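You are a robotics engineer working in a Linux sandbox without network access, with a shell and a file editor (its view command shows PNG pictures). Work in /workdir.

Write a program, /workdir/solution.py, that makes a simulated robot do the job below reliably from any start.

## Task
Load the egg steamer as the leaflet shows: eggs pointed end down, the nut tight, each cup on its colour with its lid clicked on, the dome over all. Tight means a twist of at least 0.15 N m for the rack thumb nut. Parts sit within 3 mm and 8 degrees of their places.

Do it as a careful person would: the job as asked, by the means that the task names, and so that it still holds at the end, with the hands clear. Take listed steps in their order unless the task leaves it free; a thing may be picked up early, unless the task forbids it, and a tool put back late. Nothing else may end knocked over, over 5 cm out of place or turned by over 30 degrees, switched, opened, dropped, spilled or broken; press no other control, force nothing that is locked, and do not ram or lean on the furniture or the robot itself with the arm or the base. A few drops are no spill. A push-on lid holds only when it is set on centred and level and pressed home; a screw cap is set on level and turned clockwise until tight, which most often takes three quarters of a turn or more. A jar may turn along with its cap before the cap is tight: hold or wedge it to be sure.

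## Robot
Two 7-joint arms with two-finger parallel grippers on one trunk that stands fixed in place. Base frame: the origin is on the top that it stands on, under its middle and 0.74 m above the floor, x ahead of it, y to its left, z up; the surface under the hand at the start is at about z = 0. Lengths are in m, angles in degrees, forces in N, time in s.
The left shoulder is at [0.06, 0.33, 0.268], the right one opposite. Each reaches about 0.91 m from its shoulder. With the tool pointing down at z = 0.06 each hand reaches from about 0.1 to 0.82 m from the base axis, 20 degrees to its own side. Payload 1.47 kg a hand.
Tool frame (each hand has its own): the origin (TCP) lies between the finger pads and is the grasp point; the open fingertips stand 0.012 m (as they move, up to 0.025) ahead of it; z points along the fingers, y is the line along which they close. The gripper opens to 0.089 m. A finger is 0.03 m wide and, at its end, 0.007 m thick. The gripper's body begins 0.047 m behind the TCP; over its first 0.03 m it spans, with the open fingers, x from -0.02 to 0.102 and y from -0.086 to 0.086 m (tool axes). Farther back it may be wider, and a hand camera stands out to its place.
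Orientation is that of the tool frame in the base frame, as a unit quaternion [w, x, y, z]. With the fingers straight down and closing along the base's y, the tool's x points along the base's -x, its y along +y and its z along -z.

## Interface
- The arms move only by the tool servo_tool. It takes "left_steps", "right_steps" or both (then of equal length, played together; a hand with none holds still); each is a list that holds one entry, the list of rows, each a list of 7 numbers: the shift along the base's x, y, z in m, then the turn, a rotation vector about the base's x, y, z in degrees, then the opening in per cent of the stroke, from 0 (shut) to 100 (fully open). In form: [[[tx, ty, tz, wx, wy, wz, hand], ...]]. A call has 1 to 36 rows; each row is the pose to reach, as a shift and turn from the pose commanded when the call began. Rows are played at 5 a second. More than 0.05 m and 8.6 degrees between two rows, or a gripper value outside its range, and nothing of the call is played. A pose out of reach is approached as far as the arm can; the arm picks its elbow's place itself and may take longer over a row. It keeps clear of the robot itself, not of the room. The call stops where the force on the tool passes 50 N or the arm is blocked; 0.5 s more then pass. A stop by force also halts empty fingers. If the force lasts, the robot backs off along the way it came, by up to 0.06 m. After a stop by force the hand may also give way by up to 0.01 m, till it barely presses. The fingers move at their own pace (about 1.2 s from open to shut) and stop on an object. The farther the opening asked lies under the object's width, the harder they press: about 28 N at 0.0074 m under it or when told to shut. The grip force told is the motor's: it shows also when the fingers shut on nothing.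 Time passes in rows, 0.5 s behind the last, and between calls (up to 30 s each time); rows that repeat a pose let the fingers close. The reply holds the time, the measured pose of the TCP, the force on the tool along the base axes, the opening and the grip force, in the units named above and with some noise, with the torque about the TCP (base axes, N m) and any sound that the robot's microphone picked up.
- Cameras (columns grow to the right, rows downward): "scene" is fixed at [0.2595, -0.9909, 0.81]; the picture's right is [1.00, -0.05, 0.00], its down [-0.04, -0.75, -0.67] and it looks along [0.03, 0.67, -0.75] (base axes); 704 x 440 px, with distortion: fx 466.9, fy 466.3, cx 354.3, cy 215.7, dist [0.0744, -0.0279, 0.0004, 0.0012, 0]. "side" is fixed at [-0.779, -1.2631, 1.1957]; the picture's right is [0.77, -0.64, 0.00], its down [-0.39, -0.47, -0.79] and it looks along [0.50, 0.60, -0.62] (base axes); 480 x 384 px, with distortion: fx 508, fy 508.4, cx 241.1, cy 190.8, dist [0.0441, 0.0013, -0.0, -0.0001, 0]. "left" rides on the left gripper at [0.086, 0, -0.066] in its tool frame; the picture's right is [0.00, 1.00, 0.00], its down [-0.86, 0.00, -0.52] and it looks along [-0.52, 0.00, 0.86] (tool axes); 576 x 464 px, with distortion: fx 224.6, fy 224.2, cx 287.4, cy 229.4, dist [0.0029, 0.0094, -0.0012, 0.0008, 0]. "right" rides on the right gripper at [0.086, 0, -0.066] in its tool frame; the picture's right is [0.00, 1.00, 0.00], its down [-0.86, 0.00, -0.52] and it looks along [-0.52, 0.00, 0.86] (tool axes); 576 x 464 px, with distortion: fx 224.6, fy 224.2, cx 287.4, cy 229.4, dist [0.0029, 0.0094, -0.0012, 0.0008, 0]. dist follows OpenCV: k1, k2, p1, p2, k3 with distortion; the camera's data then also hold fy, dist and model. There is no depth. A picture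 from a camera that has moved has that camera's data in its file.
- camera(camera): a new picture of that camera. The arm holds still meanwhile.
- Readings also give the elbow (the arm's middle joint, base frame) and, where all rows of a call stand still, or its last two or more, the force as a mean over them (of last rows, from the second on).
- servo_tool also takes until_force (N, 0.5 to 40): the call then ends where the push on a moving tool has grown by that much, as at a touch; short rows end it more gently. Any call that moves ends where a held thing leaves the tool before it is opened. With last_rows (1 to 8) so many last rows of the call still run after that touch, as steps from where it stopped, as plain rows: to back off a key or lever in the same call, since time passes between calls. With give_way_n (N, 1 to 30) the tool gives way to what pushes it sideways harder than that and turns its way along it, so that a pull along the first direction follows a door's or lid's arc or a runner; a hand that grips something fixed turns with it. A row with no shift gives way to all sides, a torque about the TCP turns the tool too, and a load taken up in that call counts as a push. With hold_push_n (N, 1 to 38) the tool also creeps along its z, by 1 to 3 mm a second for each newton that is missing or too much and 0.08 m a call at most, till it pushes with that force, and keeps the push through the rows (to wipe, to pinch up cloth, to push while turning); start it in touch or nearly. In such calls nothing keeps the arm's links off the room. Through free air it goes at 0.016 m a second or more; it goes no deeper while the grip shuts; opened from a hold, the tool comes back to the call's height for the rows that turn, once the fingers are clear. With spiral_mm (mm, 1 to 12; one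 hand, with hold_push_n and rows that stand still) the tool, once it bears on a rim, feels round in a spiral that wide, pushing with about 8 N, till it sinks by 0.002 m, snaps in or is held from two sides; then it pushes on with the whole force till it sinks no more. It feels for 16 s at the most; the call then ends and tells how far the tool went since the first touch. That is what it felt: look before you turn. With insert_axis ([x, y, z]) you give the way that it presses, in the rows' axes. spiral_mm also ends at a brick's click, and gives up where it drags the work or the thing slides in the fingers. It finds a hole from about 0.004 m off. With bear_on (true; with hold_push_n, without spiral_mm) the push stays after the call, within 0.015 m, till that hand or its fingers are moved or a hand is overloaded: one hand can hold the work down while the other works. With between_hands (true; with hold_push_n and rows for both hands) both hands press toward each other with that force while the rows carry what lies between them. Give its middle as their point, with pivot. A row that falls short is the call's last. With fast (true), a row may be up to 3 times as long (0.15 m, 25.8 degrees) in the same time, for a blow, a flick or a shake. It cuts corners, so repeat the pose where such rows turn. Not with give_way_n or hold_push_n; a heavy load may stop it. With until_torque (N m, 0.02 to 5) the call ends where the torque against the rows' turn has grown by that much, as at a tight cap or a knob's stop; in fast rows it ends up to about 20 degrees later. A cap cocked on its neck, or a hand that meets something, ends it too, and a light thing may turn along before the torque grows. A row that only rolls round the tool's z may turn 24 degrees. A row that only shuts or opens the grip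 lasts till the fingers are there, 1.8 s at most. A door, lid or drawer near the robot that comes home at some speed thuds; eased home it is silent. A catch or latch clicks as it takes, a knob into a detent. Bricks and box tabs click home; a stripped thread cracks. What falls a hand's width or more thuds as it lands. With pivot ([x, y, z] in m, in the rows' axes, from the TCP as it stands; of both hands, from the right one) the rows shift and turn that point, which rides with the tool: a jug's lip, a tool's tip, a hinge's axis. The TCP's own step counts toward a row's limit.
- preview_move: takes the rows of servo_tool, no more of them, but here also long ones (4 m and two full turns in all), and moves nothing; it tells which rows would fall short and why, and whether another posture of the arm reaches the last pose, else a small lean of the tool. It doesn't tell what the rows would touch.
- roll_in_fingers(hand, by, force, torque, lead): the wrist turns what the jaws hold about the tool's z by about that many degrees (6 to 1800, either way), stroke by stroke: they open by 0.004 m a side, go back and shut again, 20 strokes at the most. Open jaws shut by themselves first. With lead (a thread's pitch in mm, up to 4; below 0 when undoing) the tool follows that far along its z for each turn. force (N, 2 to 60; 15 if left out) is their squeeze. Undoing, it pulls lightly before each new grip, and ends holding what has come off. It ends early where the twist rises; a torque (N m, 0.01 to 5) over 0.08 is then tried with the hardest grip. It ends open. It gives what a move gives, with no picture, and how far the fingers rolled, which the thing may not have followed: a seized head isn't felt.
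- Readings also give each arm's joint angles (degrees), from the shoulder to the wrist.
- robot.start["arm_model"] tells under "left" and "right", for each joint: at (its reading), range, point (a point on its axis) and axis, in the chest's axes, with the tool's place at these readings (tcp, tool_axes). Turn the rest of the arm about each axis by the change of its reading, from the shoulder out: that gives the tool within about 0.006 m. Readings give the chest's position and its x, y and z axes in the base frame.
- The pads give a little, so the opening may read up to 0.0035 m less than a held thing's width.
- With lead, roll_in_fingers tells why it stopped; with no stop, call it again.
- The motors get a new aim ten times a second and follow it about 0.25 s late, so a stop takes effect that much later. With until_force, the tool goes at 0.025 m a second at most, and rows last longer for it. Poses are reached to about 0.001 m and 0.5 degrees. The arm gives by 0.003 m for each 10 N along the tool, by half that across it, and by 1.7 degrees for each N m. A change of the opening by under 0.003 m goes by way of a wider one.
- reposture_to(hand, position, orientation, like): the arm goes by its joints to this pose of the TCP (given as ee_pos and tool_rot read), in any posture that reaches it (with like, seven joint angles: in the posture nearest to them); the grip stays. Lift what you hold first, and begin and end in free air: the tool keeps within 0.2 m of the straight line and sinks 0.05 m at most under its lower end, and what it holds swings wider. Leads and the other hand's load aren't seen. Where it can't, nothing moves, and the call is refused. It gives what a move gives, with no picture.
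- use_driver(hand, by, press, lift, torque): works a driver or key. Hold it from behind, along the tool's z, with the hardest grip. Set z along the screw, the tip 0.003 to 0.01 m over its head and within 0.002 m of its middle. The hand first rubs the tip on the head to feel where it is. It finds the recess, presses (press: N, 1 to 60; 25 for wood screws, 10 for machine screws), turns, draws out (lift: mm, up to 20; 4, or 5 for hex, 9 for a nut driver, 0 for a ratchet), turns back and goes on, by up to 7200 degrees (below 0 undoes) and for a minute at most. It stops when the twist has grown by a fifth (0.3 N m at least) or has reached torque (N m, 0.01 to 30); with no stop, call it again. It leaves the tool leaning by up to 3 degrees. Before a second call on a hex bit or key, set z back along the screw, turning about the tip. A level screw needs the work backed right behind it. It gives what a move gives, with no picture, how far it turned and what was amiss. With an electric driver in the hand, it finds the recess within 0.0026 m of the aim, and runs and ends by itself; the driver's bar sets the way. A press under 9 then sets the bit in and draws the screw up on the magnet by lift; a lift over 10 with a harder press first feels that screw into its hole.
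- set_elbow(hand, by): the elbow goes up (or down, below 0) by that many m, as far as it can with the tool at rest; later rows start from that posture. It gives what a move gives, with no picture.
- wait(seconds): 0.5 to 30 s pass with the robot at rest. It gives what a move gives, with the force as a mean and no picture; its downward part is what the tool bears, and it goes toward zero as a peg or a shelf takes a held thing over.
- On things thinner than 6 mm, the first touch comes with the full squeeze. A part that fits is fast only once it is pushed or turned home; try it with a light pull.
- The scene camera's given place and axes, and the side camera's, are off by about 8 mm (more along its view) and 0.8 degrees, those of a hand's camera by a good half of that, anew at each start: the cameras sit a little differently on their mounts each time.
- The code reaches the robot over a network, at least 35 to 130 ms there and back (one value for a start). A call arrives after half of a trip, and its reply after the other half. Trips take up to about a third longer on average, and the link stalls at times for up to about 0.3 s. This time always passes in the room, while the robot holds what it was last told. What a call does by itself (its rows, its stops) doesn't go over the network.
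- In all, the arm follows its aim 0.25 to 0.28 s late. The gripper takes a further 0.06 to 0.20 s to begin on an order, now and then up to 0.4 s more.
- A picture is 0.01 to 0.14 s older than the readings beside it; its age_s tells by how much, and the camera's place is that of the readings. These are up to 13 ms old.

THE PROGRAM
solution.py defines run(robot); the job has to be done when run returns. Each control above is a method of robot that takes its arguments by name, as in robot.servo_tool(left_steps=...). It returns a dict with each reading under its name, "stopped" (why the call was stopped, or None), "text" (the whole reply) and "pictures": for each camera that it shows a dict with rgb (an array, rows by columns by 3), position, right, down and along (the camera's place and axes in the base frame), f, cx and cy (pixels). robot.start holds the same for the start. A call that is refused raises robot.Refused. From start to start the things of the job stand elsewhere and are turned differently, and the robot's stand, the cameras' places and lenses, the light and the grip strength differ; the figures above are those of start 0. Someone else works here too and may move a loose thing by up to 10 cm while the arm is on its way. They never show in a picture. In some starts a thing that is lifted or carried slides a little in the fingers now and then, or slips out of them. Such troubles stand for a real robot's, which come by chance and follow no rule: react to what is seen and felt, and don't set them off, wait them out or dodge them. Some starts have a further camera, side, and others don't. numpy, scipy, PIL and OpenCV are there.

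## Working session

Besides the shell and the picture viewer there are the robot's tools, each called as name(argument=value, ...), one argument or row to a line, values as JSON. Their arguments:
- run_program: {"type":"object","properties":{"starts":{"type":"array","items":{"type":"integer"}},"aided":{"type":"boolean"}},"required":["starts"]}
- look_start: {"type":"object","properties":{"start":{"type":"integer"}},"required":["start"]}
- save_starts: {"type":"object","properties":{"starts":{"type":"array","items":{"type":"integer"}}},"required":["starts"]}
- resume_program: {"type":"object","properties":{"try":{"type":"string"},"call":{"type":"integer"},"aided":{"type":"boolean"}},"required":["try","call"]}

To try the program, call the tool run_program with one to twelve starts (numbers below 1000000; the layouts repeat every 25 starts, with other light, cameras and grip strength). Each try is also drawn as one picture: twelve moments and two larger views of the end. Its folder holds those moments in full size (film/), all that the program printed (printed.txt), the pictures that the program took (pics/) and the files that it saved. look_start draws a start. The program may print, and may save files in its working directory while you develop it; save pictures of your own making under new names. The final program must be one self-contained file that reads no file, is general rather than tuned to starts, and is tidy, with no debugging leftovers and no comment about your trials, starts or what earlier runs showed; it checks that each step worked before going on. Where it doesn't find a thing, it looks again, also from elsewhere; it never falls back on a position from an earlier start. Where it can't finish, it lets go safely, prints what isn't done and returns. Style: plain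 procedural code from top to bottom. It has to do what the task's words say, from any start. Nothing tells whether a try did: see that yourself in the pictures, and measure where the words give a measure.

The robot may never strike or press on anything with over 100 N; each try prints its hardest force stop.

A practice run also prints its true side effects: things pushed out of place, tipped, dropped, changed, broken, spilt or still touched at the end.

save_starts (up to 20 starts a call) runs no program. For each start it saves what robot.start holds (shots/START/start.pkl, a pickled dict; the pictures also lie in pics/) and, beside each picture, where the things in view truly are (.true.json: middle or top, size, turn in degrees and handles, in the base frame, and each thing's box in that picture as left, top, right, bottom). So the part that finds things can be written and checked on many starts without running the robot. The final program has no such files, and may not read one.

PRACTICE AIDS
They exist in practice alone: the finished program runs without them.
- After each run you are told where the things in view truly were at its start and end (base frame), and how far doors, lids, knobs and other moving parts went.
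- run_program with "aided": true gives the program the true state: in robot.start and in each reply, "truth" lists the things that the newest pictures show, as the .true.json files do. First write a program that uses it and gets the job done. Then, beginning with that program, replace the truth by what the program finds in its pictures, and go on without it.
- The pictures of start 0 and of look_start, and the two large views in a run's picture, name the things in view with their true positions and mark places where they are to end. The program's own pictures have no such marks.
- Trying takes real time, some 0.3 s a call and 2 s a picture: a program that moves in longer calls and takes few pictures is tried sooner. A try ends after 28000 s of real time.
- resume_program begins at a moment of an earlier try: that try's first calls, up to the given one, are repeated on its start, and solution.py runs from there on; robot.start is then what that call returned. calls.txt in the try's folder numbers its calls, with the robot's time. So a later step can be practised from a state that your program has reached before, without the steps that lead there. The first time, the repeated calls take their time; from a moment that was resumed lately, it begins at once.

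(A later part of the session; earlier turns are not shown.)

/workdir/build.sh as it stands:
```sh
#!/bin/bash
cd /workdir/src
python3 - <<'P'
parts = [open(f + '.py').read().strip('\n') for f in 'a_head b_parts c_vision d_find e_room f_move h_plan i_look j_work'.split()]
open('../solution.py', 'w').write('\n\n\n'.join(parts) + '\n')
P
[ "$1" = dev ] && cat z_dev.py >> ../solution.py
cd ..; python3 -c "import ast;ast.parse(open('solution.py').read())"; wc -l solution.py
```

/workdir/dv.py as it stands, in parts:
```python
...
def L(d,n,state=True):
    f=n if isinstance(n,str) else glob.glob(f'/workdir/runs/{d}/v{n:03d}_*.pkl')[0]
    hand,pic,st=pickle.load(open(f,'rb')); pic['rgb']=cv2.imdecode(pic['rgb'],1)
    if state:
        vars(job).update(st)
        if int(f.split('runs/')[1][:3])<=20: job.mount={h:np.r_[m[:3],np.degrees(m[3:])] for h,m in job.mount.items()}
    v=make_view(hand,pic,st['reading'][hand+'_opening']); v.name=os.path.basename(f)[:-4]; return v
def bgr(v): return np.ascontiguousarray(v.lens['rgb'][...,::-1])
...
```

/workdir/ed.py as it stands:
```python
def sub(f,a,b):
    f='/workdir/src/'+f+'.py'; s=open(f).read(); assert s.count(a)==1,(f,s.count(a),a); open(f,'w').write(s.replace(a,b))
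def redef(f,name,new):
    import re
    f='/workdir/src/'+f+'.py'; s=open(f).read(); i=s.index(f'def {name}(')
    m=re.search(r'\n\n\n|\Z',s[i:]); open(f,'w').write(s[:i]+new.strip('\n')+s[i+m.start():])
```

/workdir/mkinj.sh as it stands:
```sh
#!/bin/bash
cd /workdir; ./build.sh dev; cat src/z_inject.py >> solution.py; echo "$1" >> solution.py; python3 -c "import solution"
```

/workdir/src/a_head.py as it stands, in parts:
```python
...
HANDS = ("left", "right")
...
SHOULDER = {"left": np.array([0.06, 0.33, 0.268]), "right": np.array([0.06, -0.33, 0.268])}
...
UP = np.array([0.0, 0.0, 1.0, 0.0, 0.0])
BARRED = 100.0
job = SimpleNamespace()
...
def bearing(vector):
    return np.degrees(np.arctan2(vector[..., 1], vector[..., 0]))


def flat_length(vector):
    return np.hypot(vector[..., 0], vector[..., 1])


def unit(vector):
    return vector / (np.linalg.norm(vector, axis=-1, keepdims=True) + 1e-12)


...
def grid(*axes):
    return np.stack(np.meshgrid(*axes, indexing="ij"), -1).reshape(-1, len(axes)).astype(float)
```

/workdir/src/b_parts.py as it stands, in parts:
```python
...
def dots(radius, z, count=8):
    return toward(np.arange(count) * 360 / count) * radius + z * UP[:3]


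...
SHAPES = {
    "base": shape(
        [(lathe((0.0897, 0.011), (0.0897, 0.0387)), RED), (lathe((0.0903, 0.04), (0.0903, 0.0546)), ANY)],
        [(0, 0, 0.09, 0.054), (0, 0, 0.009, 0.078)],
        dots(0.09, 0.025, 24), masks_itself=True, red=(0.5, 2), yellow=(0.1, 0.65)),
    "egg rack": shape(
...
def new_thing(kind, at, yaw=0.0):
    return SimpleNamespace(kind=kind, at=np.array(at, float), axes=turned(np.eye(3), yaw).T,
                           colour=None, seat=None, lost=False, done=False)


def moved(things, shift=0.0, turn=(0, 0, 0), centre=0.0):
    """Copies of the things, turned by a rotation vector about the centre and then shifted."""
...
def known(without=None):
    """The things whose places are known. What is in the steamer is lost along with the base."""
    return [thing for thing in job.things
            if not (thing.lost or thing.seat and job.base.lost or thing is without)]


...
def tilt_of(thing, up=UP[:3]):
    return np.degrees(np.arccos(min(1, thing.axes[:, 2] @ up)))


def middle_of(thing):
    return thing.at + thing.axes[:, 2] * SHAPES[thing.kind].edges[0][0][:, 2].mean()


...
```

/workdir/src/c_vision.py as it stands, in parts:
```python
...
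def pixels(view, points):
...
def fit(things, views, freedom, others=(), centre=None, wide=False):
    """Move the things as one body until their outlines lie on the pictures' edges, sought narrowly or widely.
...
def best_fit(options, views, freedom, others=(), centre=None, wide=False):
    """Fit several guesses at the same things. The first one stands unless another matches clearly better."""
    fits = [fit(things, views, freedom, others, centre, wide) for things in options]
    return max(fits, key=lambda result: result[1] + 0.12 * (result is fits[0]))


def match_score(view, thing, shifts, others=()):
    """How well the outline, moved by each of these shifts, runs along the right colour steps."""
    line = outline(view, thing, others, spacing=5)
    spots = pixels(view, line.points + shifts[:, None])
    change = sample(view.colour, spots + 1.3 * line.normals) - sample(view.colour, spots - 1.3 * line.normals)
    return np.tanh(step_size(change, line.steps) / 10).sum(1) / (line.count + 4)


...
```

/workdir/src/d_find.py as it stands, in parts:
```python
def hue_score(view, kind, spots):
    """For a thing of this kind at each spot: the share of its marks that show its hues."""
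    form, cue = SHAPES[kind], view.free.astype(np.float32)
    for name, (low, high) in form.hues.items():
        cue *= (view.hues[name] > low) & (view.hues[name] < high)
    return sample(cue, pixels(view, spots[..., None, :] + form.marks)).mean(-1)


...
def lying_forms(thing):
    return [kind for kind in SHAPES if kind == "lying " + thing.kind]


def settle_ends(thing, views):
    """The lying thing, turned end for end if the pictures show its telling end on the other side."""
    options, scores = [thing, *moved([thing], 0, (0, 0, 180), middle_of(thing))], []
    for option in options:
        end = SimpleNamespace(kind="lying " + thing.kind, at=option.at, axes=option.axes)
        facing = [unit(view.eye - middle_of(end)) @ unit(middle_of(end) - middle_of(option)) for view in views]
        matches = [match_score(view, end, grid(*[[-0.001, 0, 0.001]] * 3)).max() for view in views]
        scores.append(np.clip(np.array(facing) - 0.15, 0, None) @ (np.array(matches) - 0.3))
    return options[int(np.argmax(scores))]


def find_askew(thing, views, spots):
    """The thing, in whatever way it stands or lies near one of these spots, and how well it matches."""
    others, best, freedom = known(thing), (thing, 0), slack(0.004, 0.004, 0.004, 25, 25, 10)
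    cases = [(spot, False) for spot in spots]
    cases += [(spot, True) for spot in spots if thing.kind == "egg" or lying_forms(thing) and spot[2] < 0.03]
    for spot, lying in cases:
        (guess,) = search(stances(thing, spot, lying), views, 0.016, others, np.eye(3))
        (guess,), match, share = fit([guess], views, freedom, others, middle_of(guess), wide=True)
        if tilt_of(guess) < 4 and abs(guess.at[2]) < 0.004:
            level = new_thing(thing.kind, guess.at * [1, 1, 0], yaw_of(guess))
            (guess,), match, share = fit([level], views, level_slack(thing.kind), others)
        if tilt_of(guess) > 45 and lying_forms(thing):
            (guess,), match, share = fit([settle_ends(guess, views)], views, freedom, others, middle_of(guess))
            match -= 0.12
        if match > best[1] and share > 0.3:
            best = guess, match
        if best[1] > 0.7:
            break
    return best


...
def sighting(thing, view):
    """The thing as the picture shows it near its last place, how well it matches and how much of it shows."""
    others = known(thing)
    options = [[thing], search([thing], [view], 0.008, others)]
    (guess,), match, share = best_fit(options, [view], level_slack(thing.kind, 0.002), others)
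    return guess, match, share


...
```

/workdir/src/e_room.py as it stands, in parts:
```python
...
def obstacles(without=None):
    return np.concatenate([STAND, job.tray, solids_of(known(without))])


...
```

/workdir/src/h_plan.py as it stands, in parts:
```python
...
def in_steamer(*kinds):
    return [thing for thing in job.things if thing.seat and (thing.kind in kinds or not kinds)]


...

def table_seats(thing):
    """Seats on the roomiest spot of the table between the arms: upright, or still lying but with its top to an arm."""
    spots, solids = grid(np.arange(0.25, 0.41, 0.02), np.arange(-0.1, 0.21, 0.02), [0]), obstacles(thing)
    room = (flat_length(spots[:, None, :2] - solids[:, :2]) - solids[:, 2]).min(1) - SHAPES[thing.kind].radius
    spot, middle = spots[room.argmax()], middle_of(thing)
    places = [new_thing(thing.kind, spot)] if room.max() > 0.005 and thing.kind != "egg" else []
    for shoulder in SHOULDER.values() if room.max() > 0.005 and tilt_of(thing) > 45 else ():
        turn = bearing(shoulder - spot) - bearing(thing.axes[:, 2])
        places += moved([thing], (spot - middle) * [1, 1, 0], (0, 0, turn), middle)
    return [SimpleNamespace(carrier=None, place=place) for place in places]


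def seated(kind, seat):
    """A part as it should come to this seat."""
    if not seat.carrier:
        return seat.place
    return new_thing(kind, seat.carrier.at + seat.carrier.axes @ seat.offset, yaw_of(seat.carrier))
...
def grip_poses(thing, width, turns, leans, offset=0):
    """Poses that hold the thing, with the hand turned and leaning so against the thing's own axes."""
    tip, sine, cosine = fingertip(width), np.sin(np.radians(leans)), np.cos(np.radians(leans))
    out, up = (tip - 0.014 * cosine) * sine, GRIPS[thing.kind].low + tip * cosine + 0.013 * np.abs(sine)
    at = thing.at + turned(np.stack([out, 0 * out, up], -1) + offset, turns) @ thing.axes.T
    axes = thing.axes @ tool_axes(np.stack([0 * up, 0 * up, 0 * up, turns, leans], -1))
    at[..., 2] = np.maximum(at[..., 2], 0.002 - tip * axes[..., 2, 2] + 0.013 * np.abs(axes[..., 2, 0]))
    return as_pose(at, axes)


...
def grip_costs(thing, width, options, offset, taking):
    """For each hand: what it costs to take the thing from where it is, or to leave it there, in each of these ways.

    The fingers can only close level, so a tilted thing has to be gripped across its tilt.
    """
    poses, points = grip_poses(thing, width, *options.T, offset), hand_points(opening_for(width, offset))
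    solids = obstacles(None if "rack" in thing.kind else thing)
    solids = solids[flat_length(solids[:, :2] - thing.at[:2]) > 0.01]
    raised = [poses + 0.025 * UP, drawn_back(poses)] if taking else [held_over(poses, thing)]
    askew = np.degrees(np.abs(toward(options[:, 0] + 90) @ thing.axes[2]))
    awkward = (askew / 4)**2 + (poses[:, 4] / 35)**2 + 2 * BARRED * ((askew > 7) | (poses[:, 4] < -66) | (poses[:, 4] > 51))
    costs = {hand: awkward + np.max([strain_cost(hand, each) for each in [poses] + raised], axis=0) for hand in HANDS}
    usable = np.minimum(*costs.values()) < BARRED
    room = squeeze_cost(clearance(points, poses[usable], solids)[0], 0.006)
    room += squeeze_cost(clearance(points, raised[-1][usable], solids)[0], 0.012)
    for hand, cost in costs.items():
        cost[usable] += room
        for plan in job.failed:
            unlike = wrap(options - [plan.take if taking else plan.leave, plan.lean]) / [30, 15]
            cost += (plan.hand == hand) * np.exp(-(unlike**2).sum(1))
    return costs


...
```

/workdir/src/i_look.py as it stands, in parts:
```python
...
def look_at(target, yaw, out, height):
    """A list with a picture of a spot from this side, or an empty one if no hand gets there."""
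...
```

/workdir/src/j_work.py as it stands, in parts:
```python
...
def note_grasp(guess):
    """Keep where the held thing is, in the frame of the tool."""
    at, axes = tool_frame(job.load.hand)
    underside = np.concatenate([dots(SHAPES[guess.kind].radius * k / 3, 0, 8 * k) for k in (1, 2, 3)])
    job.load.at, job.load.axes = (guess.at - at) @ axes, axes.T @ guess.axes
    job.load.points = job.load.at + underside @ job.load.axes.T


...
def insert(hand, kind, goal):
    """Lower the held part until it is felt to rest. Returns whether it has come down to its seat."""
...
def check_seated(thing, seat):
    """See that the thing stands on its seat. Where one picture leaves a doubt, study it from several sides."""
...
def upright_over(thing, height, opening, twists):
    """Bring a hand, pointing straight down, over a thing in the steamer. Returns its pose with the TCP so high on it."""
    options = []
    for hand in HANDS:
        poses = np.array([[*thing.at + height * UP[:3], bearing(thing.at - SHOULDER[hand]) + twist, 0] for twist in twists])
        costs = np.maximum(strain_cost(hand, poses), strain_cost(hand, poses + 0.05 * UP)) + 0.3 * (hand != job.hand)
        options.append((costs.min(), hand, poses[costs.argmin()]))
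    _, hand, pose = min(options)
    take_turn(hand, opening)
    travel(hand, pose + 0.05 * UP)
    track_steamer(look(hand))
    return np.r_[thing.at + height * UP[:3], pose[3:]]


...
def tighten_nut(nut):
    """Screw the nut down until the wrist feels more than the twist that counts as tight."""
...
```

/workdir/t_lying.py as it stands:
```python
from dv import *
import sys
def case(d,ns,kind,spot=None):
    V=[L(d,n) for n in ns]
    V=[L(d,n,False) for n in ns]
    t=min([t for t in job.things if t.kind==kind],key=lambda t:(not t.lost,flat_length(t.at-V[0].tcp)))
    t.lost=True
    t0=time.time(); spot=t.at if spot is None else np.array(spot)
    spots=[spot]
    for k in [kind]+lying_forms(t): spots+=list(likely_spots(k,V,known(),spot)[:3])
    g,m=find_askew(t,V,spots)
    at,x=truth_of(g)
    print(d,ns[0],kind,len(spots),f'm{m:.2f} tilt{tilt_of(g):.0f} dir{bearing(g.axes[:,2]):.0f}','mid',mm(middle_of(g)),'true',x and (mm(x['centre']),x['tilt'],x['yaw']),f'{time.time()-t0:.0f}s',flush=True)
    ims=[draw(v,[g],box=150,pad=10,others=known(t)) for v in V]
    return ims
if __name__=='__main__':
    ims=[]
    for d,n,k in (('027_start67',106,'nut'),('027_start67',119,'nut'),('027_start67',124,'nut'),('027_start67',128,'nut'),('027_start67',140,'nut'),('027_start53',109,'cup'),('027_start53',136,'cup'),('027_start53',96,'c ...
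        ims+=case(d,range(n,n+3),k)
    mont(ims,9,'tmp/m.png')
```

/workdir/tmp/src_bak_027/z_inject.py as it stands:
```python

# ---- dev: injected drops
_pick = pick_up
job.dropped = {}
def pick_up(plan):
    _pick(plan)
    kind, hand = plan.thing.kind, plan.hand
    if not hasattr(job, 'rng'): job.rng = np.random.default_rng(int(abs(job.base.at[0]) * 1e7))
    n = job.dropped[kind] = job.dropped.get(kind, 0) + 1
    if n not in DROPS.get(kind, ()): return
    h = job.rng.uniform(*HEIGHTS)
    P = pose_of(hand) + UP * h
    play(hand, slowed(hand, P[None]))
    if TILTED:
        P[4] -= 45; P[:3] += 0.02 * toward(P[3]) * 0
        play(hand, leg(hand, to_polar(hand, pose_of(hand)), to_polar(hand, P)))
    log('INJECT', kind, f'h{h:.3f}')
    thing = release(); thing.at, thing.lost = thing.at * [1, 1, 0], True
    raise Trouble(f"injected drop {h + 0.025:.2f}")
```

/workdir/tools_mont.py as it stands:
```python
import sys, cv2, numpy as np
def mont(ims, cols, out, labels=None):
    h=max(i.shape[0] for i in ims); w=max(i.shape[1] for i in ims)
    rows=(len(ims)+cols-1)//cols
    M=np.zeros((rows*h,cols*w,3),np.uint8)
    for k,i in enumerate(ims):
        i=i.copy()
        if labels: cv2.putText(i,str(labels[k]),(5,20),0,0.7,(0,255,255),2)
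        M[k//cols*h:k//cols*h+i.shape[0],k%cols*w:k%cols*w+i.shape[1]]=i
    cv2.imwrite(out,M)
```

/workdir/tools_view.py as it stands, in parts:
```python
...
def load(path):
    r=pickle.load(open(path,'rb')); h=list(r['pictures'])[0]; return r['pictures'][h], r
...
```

```bash
cd /workdir && export OMP_NUM_THREADS=1; cat > tmp/ud.py <<'E'
import sys; sys.path.insert(0,'/workdir')
from dv import *
def crop(v,p,r=0.04,size=220):
    c=pixels(v,np.array(p)); k=int(r*v.lens['f']/np.linalg.norm(p-v.eye))+2
    x,y=c.astype(int); im=bgr(v)[max(0,y-k):y+k,max(0,x-k):x+k]
    return cv2.resize(im,(size,size),interpolation=cv2.INTER_CUBIC)
ims=[]
for n in (47,48,49): ims.append(crop(L('032_start60',n),np.array([.3206,-.4709,.015])))
for n in (47,48,49): ims.append(crop(L('032_start60',n),np.array([.1976,-.3519,.015])))
for n in (39,40,41): ims.append(crop(L('032_start71',n),np.array([.3006,.1153,.01]),.025))
for n in (37,38,42):
    v=L('032_start71',n); t=[t for t in job.things if t.kind=='nut'][0]; ims.append(crop(v,t.at+[0,0,.01],.025))
mont(ims,6,'tmp/m.png')
E
python3 tmp/ud.py
```

```text
(no output)
```

View /workdir/tmp/m.png

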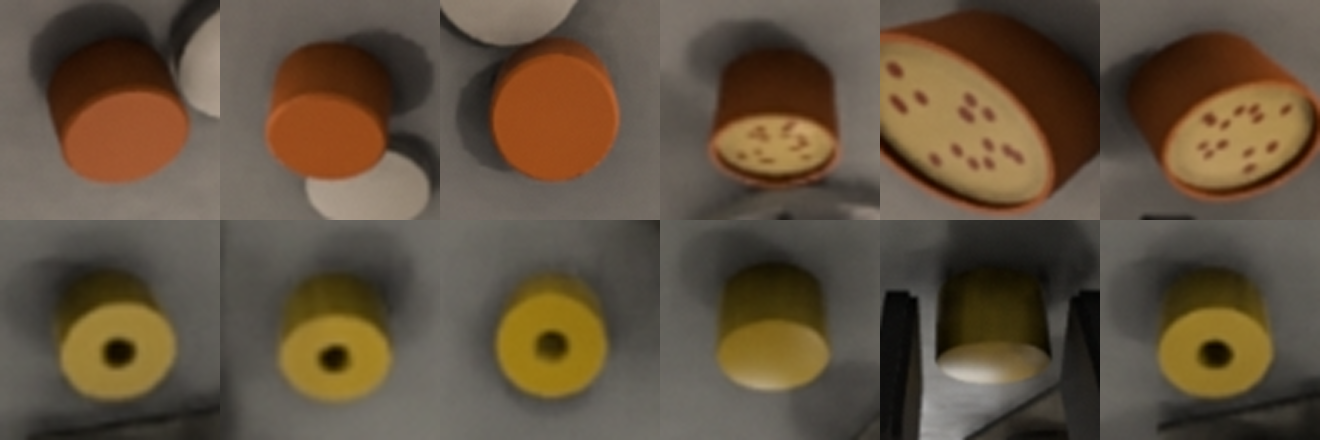

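```bash
cd /workdir && for f in runs/*/printed.txt; do if grep -q "slipped" $f; then echo "$f: $(grep -v '^$' $f | cut -c1-60 | head -8 | tr '\n' '|')"; fi; done; ls -d runs/* | wc -l; ls -d runs/* | cut -c6-8 | uniq -c | tr '\n' ' '
```

```text
runs/015_start3/printed.txt: egg: it slipped out of the fingers|egg: not found: egg|egg: not found: egg|egg: not found: egg|egg: not found: egg|egg: not found: egg|Not done: egg, egg, egg, egg, egg, egg, post, cup rack, nut,|
runs/015_start6/printed.txt: egg: it slipped out of the fingers|egg: it does not go into its seat|Not done: egg, egg, egg, post, cup rack, nut, tighten nut, c|
runs/018_start1/printed.txt: egg: it slipped out of the fingers|egg: it does not go into its seat|tighten nut: the grip shut on nothing|tighten nut: the jaws are shut, and hold nothing|tighten nut: the jaws are shut, and hold nothing|tighten nut: the jaws are shut, and hold nothing|tighten nut: the jaws are shut, and hold nothing|tighten nut: the jaws are shut, and hold nothing|
runs/018_start12/printed.txt: egg: it slipped out of the fingers|cup: it is not seen on its seat|cup: it is not seen on its seat|cup: the steamer is not where it was seen last|lid: it does not click on|lid: it is not seen on its seat|lid: it is not seen on its seat|lid: the arm fell short of its aim|
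runs/018_start8/printed.txt: egg: stopped in row 8 (right hand): the held thing left the |putting back: it slipped out of the fingers|egg: it does not go into its seat|egg: it does not go into its seat|egg: it does not go into its seat|cup rack: it slipped out of the fingers|cup: it is not seen on its seat|cup: not found: cup|
runs/021_start3/printed.txt: cup rack: it slipped out of the fingers|letting go: stopped in row 1 (right hand): the held thing le|cup rack: it is not where it was seen last|The steamer is loaded.|
runs/022_start15/printed.txt: post: it does not go into its seat|cup rack: it slipped out of the fingers|The steamer is loaded.|
runs/026_start27/printed.txt: egg: it slipped out of the fingers|The steamer is loaded.|
runs/026_start31/printed.txt: dome: it slipped out of the fingers|The steamer is loaded.|
runs/026_start40/printed.txt: egg rack: it slipped out of the fingers|egg: it slipped out of the fingers|The steamer is loaded.|
runs/028_start103/printed.txt: cup: it slipped out of the fingers|The steamer is loaded.|
runs/028_start112/printed.txt: nut: the nut is stuck before it is down on the rack|dome: it is not seen on its seat|dome: it slipped out of the fingers|The steamer is loaded.|
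runs/029_start112/printed.txt: egg rack: it is not seen on its seat|egg rack: it is not seen on its seat|egg rack: it is not seen on its seat|egg: it slipped out of the fingers|cup rack: it slipped out of the fingers|The steamer is loaded.|
107
      1 003       1 004       1 005       1 006       1 007       1 008       1 009       1 010       1 011       2 012      12 013       3 014       4 015       1 016       1 017      12 018       1 019       1 020       4 021      12 022       1 023       1 024       1 025      12 026       6 027      12 028       2 029       4 030       3 031       3 032 
```

```bash
cd /workdir && grep -n "askew\|INJECT\|PLAN\|fingers\|!!\|sight" runs/032_start66/log.txt | cut -c1-150 | sed -n 8,50p
```

```text
51:214    sight post m0.80 s0.91 d [0.3, -0.4, 0.0] terr[-0.1, -0.6, 0.0] tilt0 yaw0.6
52:216    fingers 0.0 0.0187 28.0
53:229 INJECT post h0.004
54:230    fingers 0.027 0.027 0.2
55:230 !! do_step Trouble injected drop 0.03
59:255 askew post 3 7 m0.49 tilt88 [247.6, 171.9, 13.0] terr[-24.4, 33.9, 13.0] tilt90 yaw82.1
60:255 PLAN post right lean 50 w 0.0256 off [0.0, 0.0] take 90 leave 90 cost 3.7 [247.6, 171.9, 13.0] call 112
63:285    fingers 0.006600000000000002 0.0184 28.0
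64:286    fingers 0.033600000000000005 0.034 0.1
65:286 !! pick_up Trouble the fingers did not close on it
70:315 askew post 3 7 m0.35 tilt89 [250.2, 173.5, 13.7] terr[-24.8, 33.5, 13.7] tilt90 yaw-89.3
101:457 askew post 3 7 m0.39 tilt87 [289.7, 119.6, 11.8] terr[14.7, -20.4, 11.8] tilt90 yaw32.7
120:551 askew post 3 7 m0.43 tilt5 [112.8, 313.7, -2.8] terr[-162.2, 173.7, -2.8] tilt90 yaw86.6
122:551 !! find_lost Trouble not found: post
127:590 askew post 3 7 m0.33 tilt6 [258.2, 160.9, -16.8] terr[-16.8, 20.9, -16.8] tilt90 yaw79.3
144:695 askew post 3 7 m0.38 tilt8 [194.7, -283.3, -15.7] terr[-80.3, -423.3, -15.7] tilt90 yaw-78.7
162:772 askew post 3 7 m0.39 tilt5 [114.0, 311.9, -3.5] terr[-161.0, 171.9, -3.5] tilt90 yaw87.2
180:866 askew post 3 7 m0.42 tilt9 [113.5, 317.1, -1.1] terr[-161.5, 177.1, -1.1] tilt90 yaw-79.3
182:866 !! find_lost Trouble not found: post
```

```bash
cd /workdir && export OMP_NUM_THREADS=1; sed -n 56,70p runs/032_start66/log.txt | grep look; cat > tmp/ud2.py <<'E'
import sys; sys.path.insert(0,'/workdir')
from t_lying import *
ims=[]
for n in (23,28): ims+=case('032_start66',range(n,n+3),'post')
ims=[cv2.resize(i,None,fx=2,fy=2) for i in ims]
mont(ims,3,'tmp/m.png')
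E
python3 tmp/ud2.py
```

```text
236 look 23 look_at right call 103
243 look 24 look_at right call 107
255 look 25 look_at right call 112
277 look 26 pick_up right call 117
284 look 27 pick_up right call 122
293 look 28 look_at right call 128
302 look 29 look_at right call 132
315 look 30 look_at right call 138
032_start66 23 post 7 m0.49 tilt88 dir-51 mid [262.5, 153.5, 13.8] true ([272.0, 138.0, 13.0], 90, 137.0) 9s
032_start66 28 post 7 m0.35 tilt89 dir-50 mid [265.4, 155.2, 14.0] true ([275.0, 140.0, 13.0], 90, 129.0) 10s
```

View /workdir/tmp/m.png

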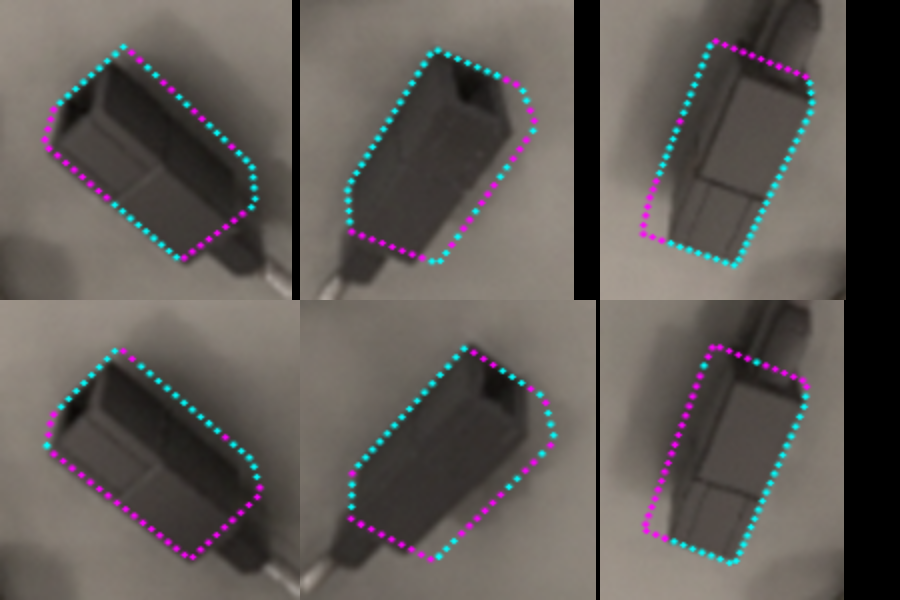

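```bash
cd /workdir && export OMP_NUM_THREADS=1; rm -rf tmp/src_bak_032; cp -r src tmp/src_bak_032; python3 - <<'E'
from ed import *
redef('d_find','settle_ends','''
def end_match(thing, view):
    """How well the picture shows the telling end of a thing that has toppled."""
    end = SimpleNamespace(kind="lying " + thing.kind, at=thing.at, axes=thing.axes)
    return match_score(view, end, grid(*[[-0.001, 0, 0.001]] * 3)).max()


def settle_ends(thing, views):
    """The lying thing, turned end for end if the pictures show its telling end on the other side."""
    options, scores = [thing, *moved([thing], 0, (0, 0, 180), middle_of(thing))], []
    for option in options:
        outward = option.axes[:, 2] * (-1 if thing.kind == "nut" else 1)
        scores.append(sum(max(unit(view.eye - middle_of(option)) @ outward - 0.2, 0) * (end_match(option, view) - 0.3)
                          for view in views))
    return options[int(np.argmax(scores))]


def settle_top(thing, views):
    """The standing thing, turned over if it is a nut that shows its bore or a cup that shows no filling."""
    (over,) = moved([thing], 0, 180 * thing.axes[:, 0], middle_of(thing))
    if thing.kind == "nut" and np.median([end_match(over, view) for view in views]) > 0.45:
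        return over
    if thing.kind == "cup" and max(hue_score(view, "cup", over.at - 0.031 * UP[:3]) for view in views) < 0.2:
        return over
    return thing
''')
sub('d_find','''        if tilt_of(guess) > 45 and lying_forms(thing):
            (guess,), match, share = fit([settle_ends(guess, views)], views, freedom, others, middle_of(guess))
            match -= 0.12
''','''        if lying_forms(thing):
            guess = settle_ends(guess, views) if tilt_of(guess) > 45 else settle_top(guess, views)
        if lying_forms(thing) and tilt_of(guess) > 45:
            rolled = [moved([guess], 0, roll * guess.axes[:, 2], guess.at) for roll in (0, 90)]
            (guess,), match, share = best_fit(rolled, views, freedom, others, middle_of(guess))
            match -= 0.12
''')
sub('h_plan','''    out, up = (tip - 0.014 * cosine) * sine,''','''    out, up = (tip - 0.014 * np.abs(cosine)) * sine,''')
redef('h_plan','table_seats','''
def table_seats(thing):
    """Seats on the roomiest spot of the table between the arms: upright, or else lying with its top to an arm."""
    spots, solids = grid(np.arange(0.25, 0.41, 0.02), np.arange(-0.1, 0.21, 0.02), [0]), obstacles(thing)
    room, radius = (flat_length(spots[:, None, :2] - solids[:, :2]) - solids[:, 2]).min(1), SHAPES[thing.kind].radius
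    if room.max() < radius + 0.005:
        return []
    spot, middle = spots[room.argmax()], middle_of(thing)
    places = [] if thing.kind == "egg" else [new_thing(thing.kind, spot)]
    if tilt_of(thing) > 135:
        (thing,) = moved([thing], (radius - middle[2]) * UP[:3], (90, 0, 0), middle)
    for shoulder in SHOULDER.values() if tilt_of(thing) > 45 else ():
        turn = bearing(shoulder - spot) - bearing(thing.axes[:, 2])
        places += moved([thing], (spot - middle) * [1, 1, 0], (0, 0, turn), middle)
    return [SimpleNamespace(carrier=None, place=place) for place in places]
''')
sub('h_plan','''    awkward = (askew / 4)**2 + (poses[:, 4] / 35)**2 + 2 * BARRED * ((askew > 7) | (poses[:, 4] < -66) | (poses[:, 4] > 51))
''','''    lean = poses[:, 4]
    awkward = (askew / 4)**2 + (lean / 35)**2 + 2 * BARRED * ((askew > 7) | (lean < -66) | (lean > 51))
''')
sub('j_work','''    underside = np.concatenate([dots(SHAPES[guess.kind].radius * k / 3, 0, 8 * k) for k in (1, 2, 3)])
    job.load.at, job.load.axes = (guess.at - at) @ axes, axes.T @ guess.axes
    job.load.points = job.load.at + underside @ job.load.axes.T
''','''    radius, height = SHAPES[guess.kind].radius, SHAPES[guess.kind].solids[:, 3].max()
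    ends = np.concatenate([dots(radius * k / 3, 0, 8 * k) for k in (1, 2, 3)] + [dots(radius / 2, height)])
    job.load.at, job.load.axes = (guess.at - at) @ axes, axes.T @ guess.axes
    job.load.points = job.load.at + ends @ job.load.axes.T
''')
sub('j_work','''    """Bring a hand, pointing straight down, over a thing in the steamer. Returns its pose with the TCP so high on it."""
    options = []
    for hand in HANDS:
        poses = np.array([[*thing.at + height * UP[:3], bearing(thing.at - SHOULDER[hand]) + twist, 0] for twist in twists])
''','''    """Bring an upright hand over a thing in the steamer. Returns the hand's pose with the TCP so high on it."""
    options = []
    for hand in HANDS:
        heading = bearing(thing.at - SHOULDER[hand])
        poses = np.array([[*thing.at + height * UP[:3], heading + twist, 0] for twist in twists])
''')
E
awk 'length>120{print FILENAME": "FNR}' src/[a-j]_*.py
cat > tmp/ud2.py <<'E'
import sys; sys.path.insert(0,'/workdir')
from t_lying import *
ims=[]
for d,n,k in (('032_start66',23,'post'),('032_start66',28,'post'),('032_start71',23,'post'),('032_start71',39,'nut'),('032_start60',47,'cup')): ims+=case(d,range(n,n+3),k)
mont(ims,9,'tmp/m2.png')
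E
python3 tmp/ud2.py & python3 t_lying.py; wait; cat t_lplan.py
```

```text
027_start67 106 nut 3 m0.77 tilt86 dir-115 mid [178.5, 201.9, 12.8] true ([179.0, 201.0, 13.0], 86, 154.0) 1s
027_start67 119 nut 3 m0.73 tilt86 dir-116 mid [178.1, 201.3, 13.1] true ([179.0, 201.0, 13.0], 86, 154.0) 1s
027_start67 124 nut 3 m0.68 tilt85 dir-114 mid [177.8, 201.4, 13.2] true ([179.0, 202.0, 13.0], 86, 155.0) 2s
027_start67 128 nut 3 m0.72 tilt89 dir-114 mid [177.8, 202.0, 12.7] true ([179.0, 202.0, 13.0], 86, 155.0) 1s
027_start67 140 nut 3 m0.78 tilt87 dir-115 mid [177.6, 201.6, 12.7] true ([179.0, 202.0, 13.0], 86, 155.0) 1s
027_start53 109 cup 4 m0.84 tilt86 dir-103 mid [165.8, -457.6, 23.1] true ([166.0, -457.0, 23.0], 87, -136.0) 5s
032_start66 23 post 7 m0.66 tilt91 dir-51 mid [261.4, 150.8, 13.6] true ([272.0, 138.0, 13.0], 90, 137.0) 11s
027_start53 136 cup 4 m0.75 tilt86 dir-102 mid [165.6, -457.7, 22.6] true ([166.0, -457.0, 23.0], 87, -136.0) 5s
027_start53 96 cup 5 m0.80 tilt0 dir0 mid [162.5, -517.6, 15.5] true ([162.0, -517.0, 15.0], 0, -114.0) 1s
027_start53 85 nut 3 m0.83 tilt0 dir0 mid [105.5, 210.1, 9.1] true ([105.0, 211.0, 9.0], 0, -87.0) 0s
032_start66 28 post 7 m0.57 tilt89 dir-51 mid [263.9, 152.7, 12.9] true ([275.0, 140.0, 13.0], 90, 129.0) 11s
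032_start71 23 post 7 m0.71 tilt90 dir-8 mid [213.6, 290.0, 10.3] true ([230.0, 288.0, 10.0], 90, 82.0) 3s
032_start71 39 nut 3 m0.70 tilt176 dir52 mid [300.9, 115.4, 10.1] true ([300.0, 116.0, 9.0], 180, 131.0) 2s
032_start60 47 cup 4 m0.80 tilt179 dir-70 mid [319.7, -471.5, 14.4] true ([320.0, -471.0, 15.0], 180, -169.0) 2s
from dev_plan import *
rng=np.random.default_rng(int(sys.argv[1])); res={}
REST={'nut':.0127,'cup':.0226,'post':.0095}
for s in map(int,sys.argv[2:]):
  for kind in ('post','nut','cup'):
    out=''
    for rep in range(4):
        T=layout(s); job.things=T; job.failed=[]; job.hand='left'
        job.base=base=[t for t in T if t.kind=='base'][0]; base.seat='table'
        job.tray=np.array([[*t.at[:2],.036,0,.021] for t in T if t.kind=='egg'])
        job.far_edge=float(max(t.at[0]+SHAPES[t.kind].radius for t in T if t.kind in('base','egg rack','cup rack')))+.035
        order=['egg rack']+['egg']*6+['post','cup rack','nut']+['cup']*4
        for k in order[:order.index(kind)+(rep if kind=='cup' else 0)]:
            ts=[t for t in T if t.kind==k and not t.seat]
            if not ts: continue
            t=ts[rng.integers(len(ts))]; st=[x for x in free_seats(k) if x.colour==t.colour][0]; q=seated(k,st); t.at,t.axes,t.seat=q.at,q.axes,st
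        ts=[t for t in T if t.kind==kind and not t.seat]
        if not ts: continue
        t=ts[0]
        for o in ts[1:]: o.kind='lid'
        for _ in range(50):
            c=t.at+rng.normal(0,.02,3)*[1,1,0]; y=rng.uniform(0,360)
            g=new_thing(kind,c); g=moved([g],0,Rotation.from_euler('ZY',[y,88],degrees=True).as_rotvec(degrees=True),middle_of(g))[0]
            g.at=g.at+(REST[kind]-middle_of(g)[2])*UP[:3]; g.colour=t.colour
            S=obstacles(t)
            if (flat_length(S[:,:2]-middle_of(g)[:2])-S[:,2]+(S[:,3]>.03)).min()>.03: break
        t.at,t.axes=g.at,g.axes
        try: p=best_plan(kind); out+=f' {p.hand[0]}{p.lean}{"" if p.seat.carrier else "T" if tilt_of(p.seat.place)<45 else "LAY"}/{p.cost:.0f}'; ok=1
        except Trouble: out+=' FAIL'; ok=0
        res.setdefault(kind,[]).append(ok)
    print(s,kind,out,flush=True)
print({k:np.mean(v) for k,v in res.items()})
```

```bash
cd /workdir && export OMP_NUM_THREADS=1; python3 - <<'E'
from ed import *
sub('d_find','hue_score(view, "cup", over.at - 0.031 * UP[:3])','hue_score(view, "cup", thing.at)')
E
cat > tmp/fp.py <<'E'
import sys; sys.path.insert(0,'/workdir')
from dv import *
C,N=[],[]
for d in sorted(glob.glob('runs/02[679]_*')):
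    for f in sorted(glob.glob(d+'/v*look_at.pkl')+glob.glob(d+'/v*tighten_nut.pkl')+glob.glob(d+'/v*check_seated.pkl')[7:]):
        v=L(None,f)
        for t in known():
            if t.kind in('cup','nut') and tilt_of(t)<20 and np.linalg.norm(t.at-v.eye)<.3 and not in_steamer('lid'):
                g,m,s=sighting(t,v)
                if m>.5 and s>.5:
                    if t.kind=='cup': C.append((float(hue_score(v,'cup',g.at)),f))
                    else: N.append((float(end_match(moved([g],0,180*g.axes[:,0],middle_of(g))[0],v)),f))
print(len(C),np.percentile([c[0] for c in C],[0,2,5,10,25,50]),sorted(C)[:4])
print(len(N),np.percentile([c[0] for c in N],[50,75,90,98,100]),sorted(N)[-3:])
for n in (39,40,41,47,48,49):
    v=L('032_start71',n); g=new_thing('nut',[.3006,.1153 if n<45 else .114,0]); print(end_match(moved([g],0,180*g.axes[:,0],middle_of(g))[0],v))
E
python3 tmp/fp.py & sed "s/\[y,88\]/[y,179]/; s/('post','nut','cup')/('nut','cup')/; s/REST={.*/REST={'nut':.009,'cup':.0145}/" t_lplan.py > t_uplan.py; timeout 500 python3 t_uplan.py 1 3 10 16 21; wait
```

```text
3 nut  FAIL FAIL FAIL FAIL
148 [0.     0.4573 0.625  0.7249 0.875  0.9713] [(0.0, 'runs/026_start36/v024_check_seated.pkl'), (0.125, 'runs/026_start30/v036_check_seated.pkl'), (0.303955078125, 'runs/027_start67/v090_look_at.pkl'), (0.467041015625, 'runs/026_start25/v024_check_seated.pkl')]
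75 [0.0321 0.0721 0.14   0.2939 0.3631] [(0.27300290353582507, 'runs/026_start34/v073_check_seated.pkl'), (0.31312825556349627, 'runs/029_start108/v066_check_seated.pkl'), (0.3630602706179678, 'runs/026_start27/v070_check_seated.pkl')]
0.7499998265798693
0.7499995056567936
0.7498153572013289
0.749998394703731
0.7499995458505868
0.7497818612293271
3 cup  FAIL FAIL FAIL FAIL
10 nut  l115LAY/5 l115LAY/4 l115LAY/5 l115LAY/5
10 cup  r120LAY/6 r120LAY/6 FAIL FAIL
16 nut  l120LAY/5 l120LAY/5 r115LAY/6 r120LAY/5
16 cup  FAIL r115LAY/6 l-145LAY/9 r120LAY/8
21 nut  l120LAY/4 l120LAY/4 l120LAY/4 l120LAY/4
21 cup  r125LAY/5 r125LAY/5 r125LAY/4 r120LAY/4
{'nut': np.float64(0.75), 'cup': np.float64(0.5625)}
```

```bash
cd /workdir && export OMP_NUM_THREADS=1; sed -i "s/        except Trouble: out+=' FAIL'; ok=0/        except Trouble:\n            ok=0; S=table_seats(t); w=GRIPS[kind].widths[0]; O=grid(range(0,360,6),range(-160,161,5)); tk=grip_costs(t,w,O,OFFSETS[0],True); out+=f' FAIL(seats {len(S)} {mm(S[0].place.at) if S else 0} take {[sorted(set(O[c<BARRED,1].astype(int).tolist())) for c in tk.values()]})'/" t_uplan.py; timeout 500 python3 t_uplan.py 1 3 | cut -c1-900
```

```text
3 nut  FAIL(seats 3 [390.0, 200.0, 0.0] take [[-160, -155, -150, -145, 115, 120, 125, 130, 135, 140], [-150, 115, 120, 125]]) FAIL(seats 3 [390.0, 200.0, 0.0] take [[-160, -155, -150, 115, 120, 125, 130, 135, 140, 145, 150, 155], [-150, 115, 120, 125, 130]]) FAIL(seats 3 [390.0, 200.0, 0.0] take [[-160, -155, -150, 115, 120, 125, 130, 135, 140, 145, 150, 155, 160], [-155, -150, 115, 120, 125, 130, 135]]) FAIL(seats 3 [390.0, 200.0, 0.0] take [[-155, -150, -145], []])
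3 cup  FAIL(seats 3 [390.0, 200.0, 0.0] take [[], [-160, -155, -150, -145]]) FAIL(seats 3 [390.0, 200.0, 0.0] take [[], [-160, -155, -150, -145, 115, 120, 125, 130, 135, 140, 145, 150, 155, 160]]) FAIL(seats 3 [390.0, 200.0, 0.0] take [[], [-155, -150, -145]]) FAIL(seats 3 [390.0, 200.0, 0.0] take [[], [-160, -155, -150, -145]])
{'nut': np.float64(0.0), 'cup': np.float64(0.0)}
```

```bash
cd /workdir && export OMP_NUM_THREADS=1; python3 - <<'E'
from ed import *
redef('h_plan','table_seats','''
def table_seats(thing):
    """Seats on the roomiest spot of the table between the arms: upright, or else lying in a handier way."""
    spots, solids = grid(np.arange(0.25, 0.41, 0.02), np.arange(-0.1, 0.21, 0.02), [0]), obstacles(thing)
    room, radius = (flat_length(spots[:, None, :2] - solids[:, :2]) - solids[:, 2]).min(1), SHAPES[thing.kind].radius
    if room.max() < radius + 0.005:
        return []
    spot, middle = spots[room.argmax()], middle_of(thing)
    places = [] if thing.kind == "egg" else [new_thing(thing.kind, spot)]
    headings = [bearing(shoulder - spot) for shoulder in SHOULDER.values() if tilt_of(thing) > 45]
    if tilt_of(thing) > 135:
        (thing,) = moved([thing], (radius - middle[2]) * UP[:3], (90, 0, 0), middle)
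        headings += [0]
    for heading in headings:
        places += moved([thing], (spot - middle) * [1, 1, 0], (0, 0, heading - bearing(thing.axes[:, 2])), middle)
    return [SimpleNamespace(carrier=None, place=place) for place in places]
''')
E
timeout 500 python3 t_uplan.py 1 3 | sed 's/(seats[^)]*)//g' | cut -c1-200; ./mkinj.sh "DROPS={'nut':(1,),'cup':(1,)}; HEIGHTS=(0.0,0.01); TILTED=True; SKIP=('egg','lid','dome')"
```

```text
3 nut  r120LAY/5 r120LAY/5 r120LAY/5 r125LAY/8
3 cup  r120LAY/7 r125LAY/5 r120LAY/7 r125LAY/6
{'nut': np.float64(1.0), 'cup': np.float64(1.0)}
1710 solution.py
```

run_program(
  starts=[60,71,66],
  aided=true,
)

```text
start 60: the program ran to its end; ended at 408 s after 173 calls; force stops 0; side effects: none; picture: runs/033_start60/film.png
truly, at the start (base frame, m): egg steamer base middle [0.361, -0.162, 0.039], turned -81.0 degrees; egg rack middle [0.384, 0.084, 0.01], turned -76.0 degrees; brown egg middle [0.137, 0.054, 0.032], turned -89.0 degrees; brown egg middle [0.137, -0.004, 0.032], turned -89.0 degrees; brown egg middle [0.138, -0.062, 0.032], turned -89.0 degrees; brown egg middle [0.195, 0.055, 0.032], turned -89.0 degrees; brown egg middle [0.195, -0.003, 0.032], turned -89.0 degrees; brown egg middle [0.196, -0.061, 0.032], turned -89.0 degrees; tier post middle [0.271, 0.26, 0.041], turned -107.0 degrees; cup rack middle [0.406, 0.325, 0.01], turned -103.0 degrees; green egg bite cup middle [0.17, -0.24, 0.015], turned -75.0 degrees; orange egg bite cup middle [0.197, -0.352, 0.015], turned -125.0 degrees; green egg bite cup middle [0.344, -0.318, 0.015], turned -54.0 degrees; orange egg bite cup middle [0.34, -0.416, 0.015], turned -88.0 degrees; steamer dome middle [0.488, -0.386, 0.075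], turned -96.0 degrees; rack thumb nut middle [0.22, 0.275, 0.009], turned -101.0 degrees
truly, at the end (base frame, m): egg steamer base middle [0.361, -0.162, 0.039], turned -81.0 degrees; egg rack middle [0.361, -0.162, 0.05], turned -80.0 degrees; brown egg middle [0.137, 0.054, 0.032], turned -89.0 degrees; brown egg middle [0.137, -0.004, 0.032], turned -89.0 degrees; brown egg middle [0.138, -0.062, 0.032], turned -89.0 degrees; brown egg middle [0.195, 0.055, 0.032], turned -89.0 degrees; brown egg middle [0.195, -0.003, 0.032], turned -89.0 degrees; brown egg middle [0.196, -0.061, 0.032], turned -89.0 degrees; tier post middle [0.361, -0.162, 0.101], turned -80.0 degrees; cup rack middle [0.361, -0.162, 0.118], turned -80.0 degrees; green egg bite cup middle [0.17, -0.24, 0.015], turned -75.0 degrees; orange egg bite cup middle [0.197, -0.352, 0.015], turned -125.0 degrees; green egg bite cup middle [0.344, -0.318, 0.015], turned -54.0 degrees; orange egg bite cup middle [0.34, -0.416, 0.015], turned -88.0 degrees; steamer dome middle [0.488, -0.386, 0.075], turned -96.0 degrees; rack thumb nut middle [0.254, 0.298, 0.009], turned 64.0 degrees
nut: injected drop 0.03
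solution.py:223: RuntimeWarning: invalid value encountered in arccos
  return np.degrees(np.arccos(min(1, thing.axes[:, 2] @ up)))
le "solution.py", line 1744, in best_plan
    return _plan(kind)
  File "solution.py", line 1665, in wrapped
    try: r = orig(*a, **k)
             ~~~~^^^^^^^^^
  File "solution.py", line 1115, in best_plan
    plans = [plan for thing in fitting for plan in plans_for(thing, seat)]
                                                   ~~~~~~~~~^^^^^^^^^^^^^
  File "solution.py", line 1082, in plans_for
    way, tilt, plans = GRIPS[thing.kind], 5 * round(tilt_of(thing) / 5), []
                                              ~~~~~^^^^^^^^^^^^^^^^^^^^
ValueError: cannot convert float NaN to integer

start 71: the program ran to its end; ended at 394 s after 167 calls; force stops 0; side effects: none; picture: runs/033_start71/film.png
truly, at the start (base frame, m): egg steamer base middle [0.369, -0.163, 0.039], turned -74.0 degrees; egg rack middle [0.451, 0.104, 0.01], turned -75.0 degrees; brown egg middle [0.19, 0.159, 0.032], turned -113.0 degrees; brown egg middle [0.167, 0.106, 0.032], turned -113.0 degrees; brown egg middle [0.144, 0.053, 0.032], turned -113.0 degrees; brown egg middle [0.244, 0.136, 0.032], turned -113.0 degrees; brown egg middle [0.221, 0.083, 0.032], turned -113.0 degrees; brown egg middle [0.198, 0.03, 0.032], turned -113.0 degrees; tier post middle [0.2, 0.256, 0.041], turned -58.0 degrees; cup rack middle [0.42, 0.324, 0.01], turned -115.0 degrees; green egg bite cup middle [0.225, -0.325, 0.015], turned -118.0 degrees; orange egg bite cup middle [0.262, -0.409, 0.015], turned -100.0 degrees; green egg bite cup middle [0.304, -0.324, 0.015], turned -84.0 degrees; orange egg bite cup middle [0.343, -0.416, 0.015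], turned -95.0 degrees; steamer dome middle [0.492, -0.42, 0.075], turned -110.0 degrees; rack thumb nut middle [0.314, 0.187, 0.009], turned -113.0 degrees
truly, at the end (base frame, m): egg steamer base middle [0.369, -0.163, 0.039], turned -74.0 degrees; egg rack middle [0.369, -0.163, 0.05], turned -74.0 degrees; brown egg middle [0.19, 0.159, 0.032], turned -113.0 degrees; brown egg middle [0.167, 0.106, 0.032], turned -113.0 degrees; brown egg middle [0.144, 0.053, 0.032], turned -113.0 degrees; brown egg middle [0.244, 0.136, 0.032], turned -113.0 degrees; brown egg middle [0.221, 0.083, 0.032], turned -113.0 degrees; brown egg middle [0.198, 0.03, 0.032], turned -113.0 degrees; tier post middle [0.369, -0.163, 0.101], turned 106.0 degrees; cup rack middle [0.369, -0.163, 0.118], turned -74.0 degrees; green egg bite cup middle [0.225, -0.325, 0.015], turned -118.0 degrees; orange egg bite cup middle [0.262, -0.409, 0.015], turned -100.0 degrees; green egg bite cup middle [0.304, -0.324, 0.015], turned -84.0 degrees; orange egg bite cup middle [0.343, -0.416, 0.015], turned -95.0 degrees; steamer dome middle [0.492, -0.42, 0.075], turned -110.0 degrees; rack thumb nut middle [0.363, 0.158, 0.009], turned -147.0 degrees
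nut: injected drop 0.03
solution.py:223: RuntimeWarning: invalid value encountered in arccos
  return np.degrees(np.arccos(min(1, thing.axes[:, 2] @ up)))
le "solution.py", line 1744, in best_plan
    return _plan(kind)
  File "solution.py", line 1665, in wrapped
    try: r = orig(*a, **k)
             ~~~~^^^^^^^^^
  File "solution.py", line 1115, in best_plan
    plans = [plan for thing in fitting for plan in plans_for(thing, seat)]
                                                   ~~~~~~~~~^^^^^^^^^^^^^
  File "solution.py", line 1082, in plans_for
    way, tilt, plans = GRIPS[thing.kind], 5 * round(tilt_of(thing) / 5), []
                                              ~~~~~^^^^^^^^^^^^^^^^^^^^
ValueError: cannot convert float NaN to integer

start 66: the program ran to its end; ended at 1137 s after 412 calls; force stops 0; side effects: none; picture: runs/033_start66/film.png
truly, at the start (base frame, m): egg steamer base middle [0.364, -0.164, 0.039], turned -95.0 degrees; egg rack middle [0.424, 0.053, 0.01], turned -66.0 degrees; brown egg middle [0.121, 0.123, 0.032], turned -78.0 degrees; brown egg middle [0.133, 0.066, 0.032], turned -78.0 degrees; brown egg middle [0.145, 0.009, 0.032], turned -78.0 degrees; brown egg middle [0.177, 0.135, 0.032], turned -78.0 degrees; brown egg middle [0.19, 0.078, 0.032], turned -78.0 degrees; brown egg middle [0.202, 0.022, 0.032], turned -78.0 degrees; tier post middle [0.272, 0.148, 0.041], turned -53.0 degrees; cup rack middle [0.449, 0.301, 0.01], turned -126.0 degrees; green egg bite cup middle [0.174, -0.268, 0.015], turned -68.0 degrees; orange egg bite cup middle [0.197, -0.419, 0.015], turned -77.0 degrees; green egg bite cup middle [0.355, -0.32, 0.015], turned -86.0 degrees; orange egg bite cup middle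 [0.275, -0.332, 0.015], turned -92.0 degrees; steamer dome middle [0.523, -0.373, 0.075], turned -96.0 degrees; rack thumb nut middle [0.186, 0.314, 0.009], turned -127.0 degrees
truly, at the end (base frame, m): egg steamer base middle [0.364, -0.164, 0.039], turned -95.0 degrees; egg rack middle [0.363, -0.164, 0.05], turned -95.0 degrees; brown egg middle [0.121, 0.123, 0.032], turned -78.0 degrees; brown egg middle [0.133, 0.066, 0.032], turned -78.0 degrees; brown egg middle [0.145, 0.009, 0.032], turned -78.0 degrees; brown egg middle [0.177, 0.135, 0.032], turned -78.0 degrees; brown egg middle [0.19, 0.078, 0.032], turned -78.0 degrees; brown egg middle [0.202, 0.022, 0.032], turned -78.0 degrees; tier post middle [0.364, -0.164, 0.101], turned -99.0 degrees; cup rack middle [0.364, -0.164, 0.118], turned -99.0 degrees; green egg bite cup middle [0.393, -0.204, 0.127], turned -143.0 degrees; orange egg bite cup middle [0.404, -0.136, 0.127], turned -122.0 degrees; green egg bite cup middle [0.336, -0.125, 0.127], turned -78.0 degrees; orange egg bite cup middle [0.325, -0.193, 0.127], turned -28.0 degrees; steamer dome middle [0.523, -0.373, 0.075], turned -96.0 degrees; rack thumb nut middle [0.364, -0.164, 0.137], turned -28.0 degrees
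nut: injected drop 0.03
nut: the arm fell short of its aim
nut: it has to be gripped anew
cup: injected drop 0.03
cup: it has to be gripped anew
The steamer is loaded.
```

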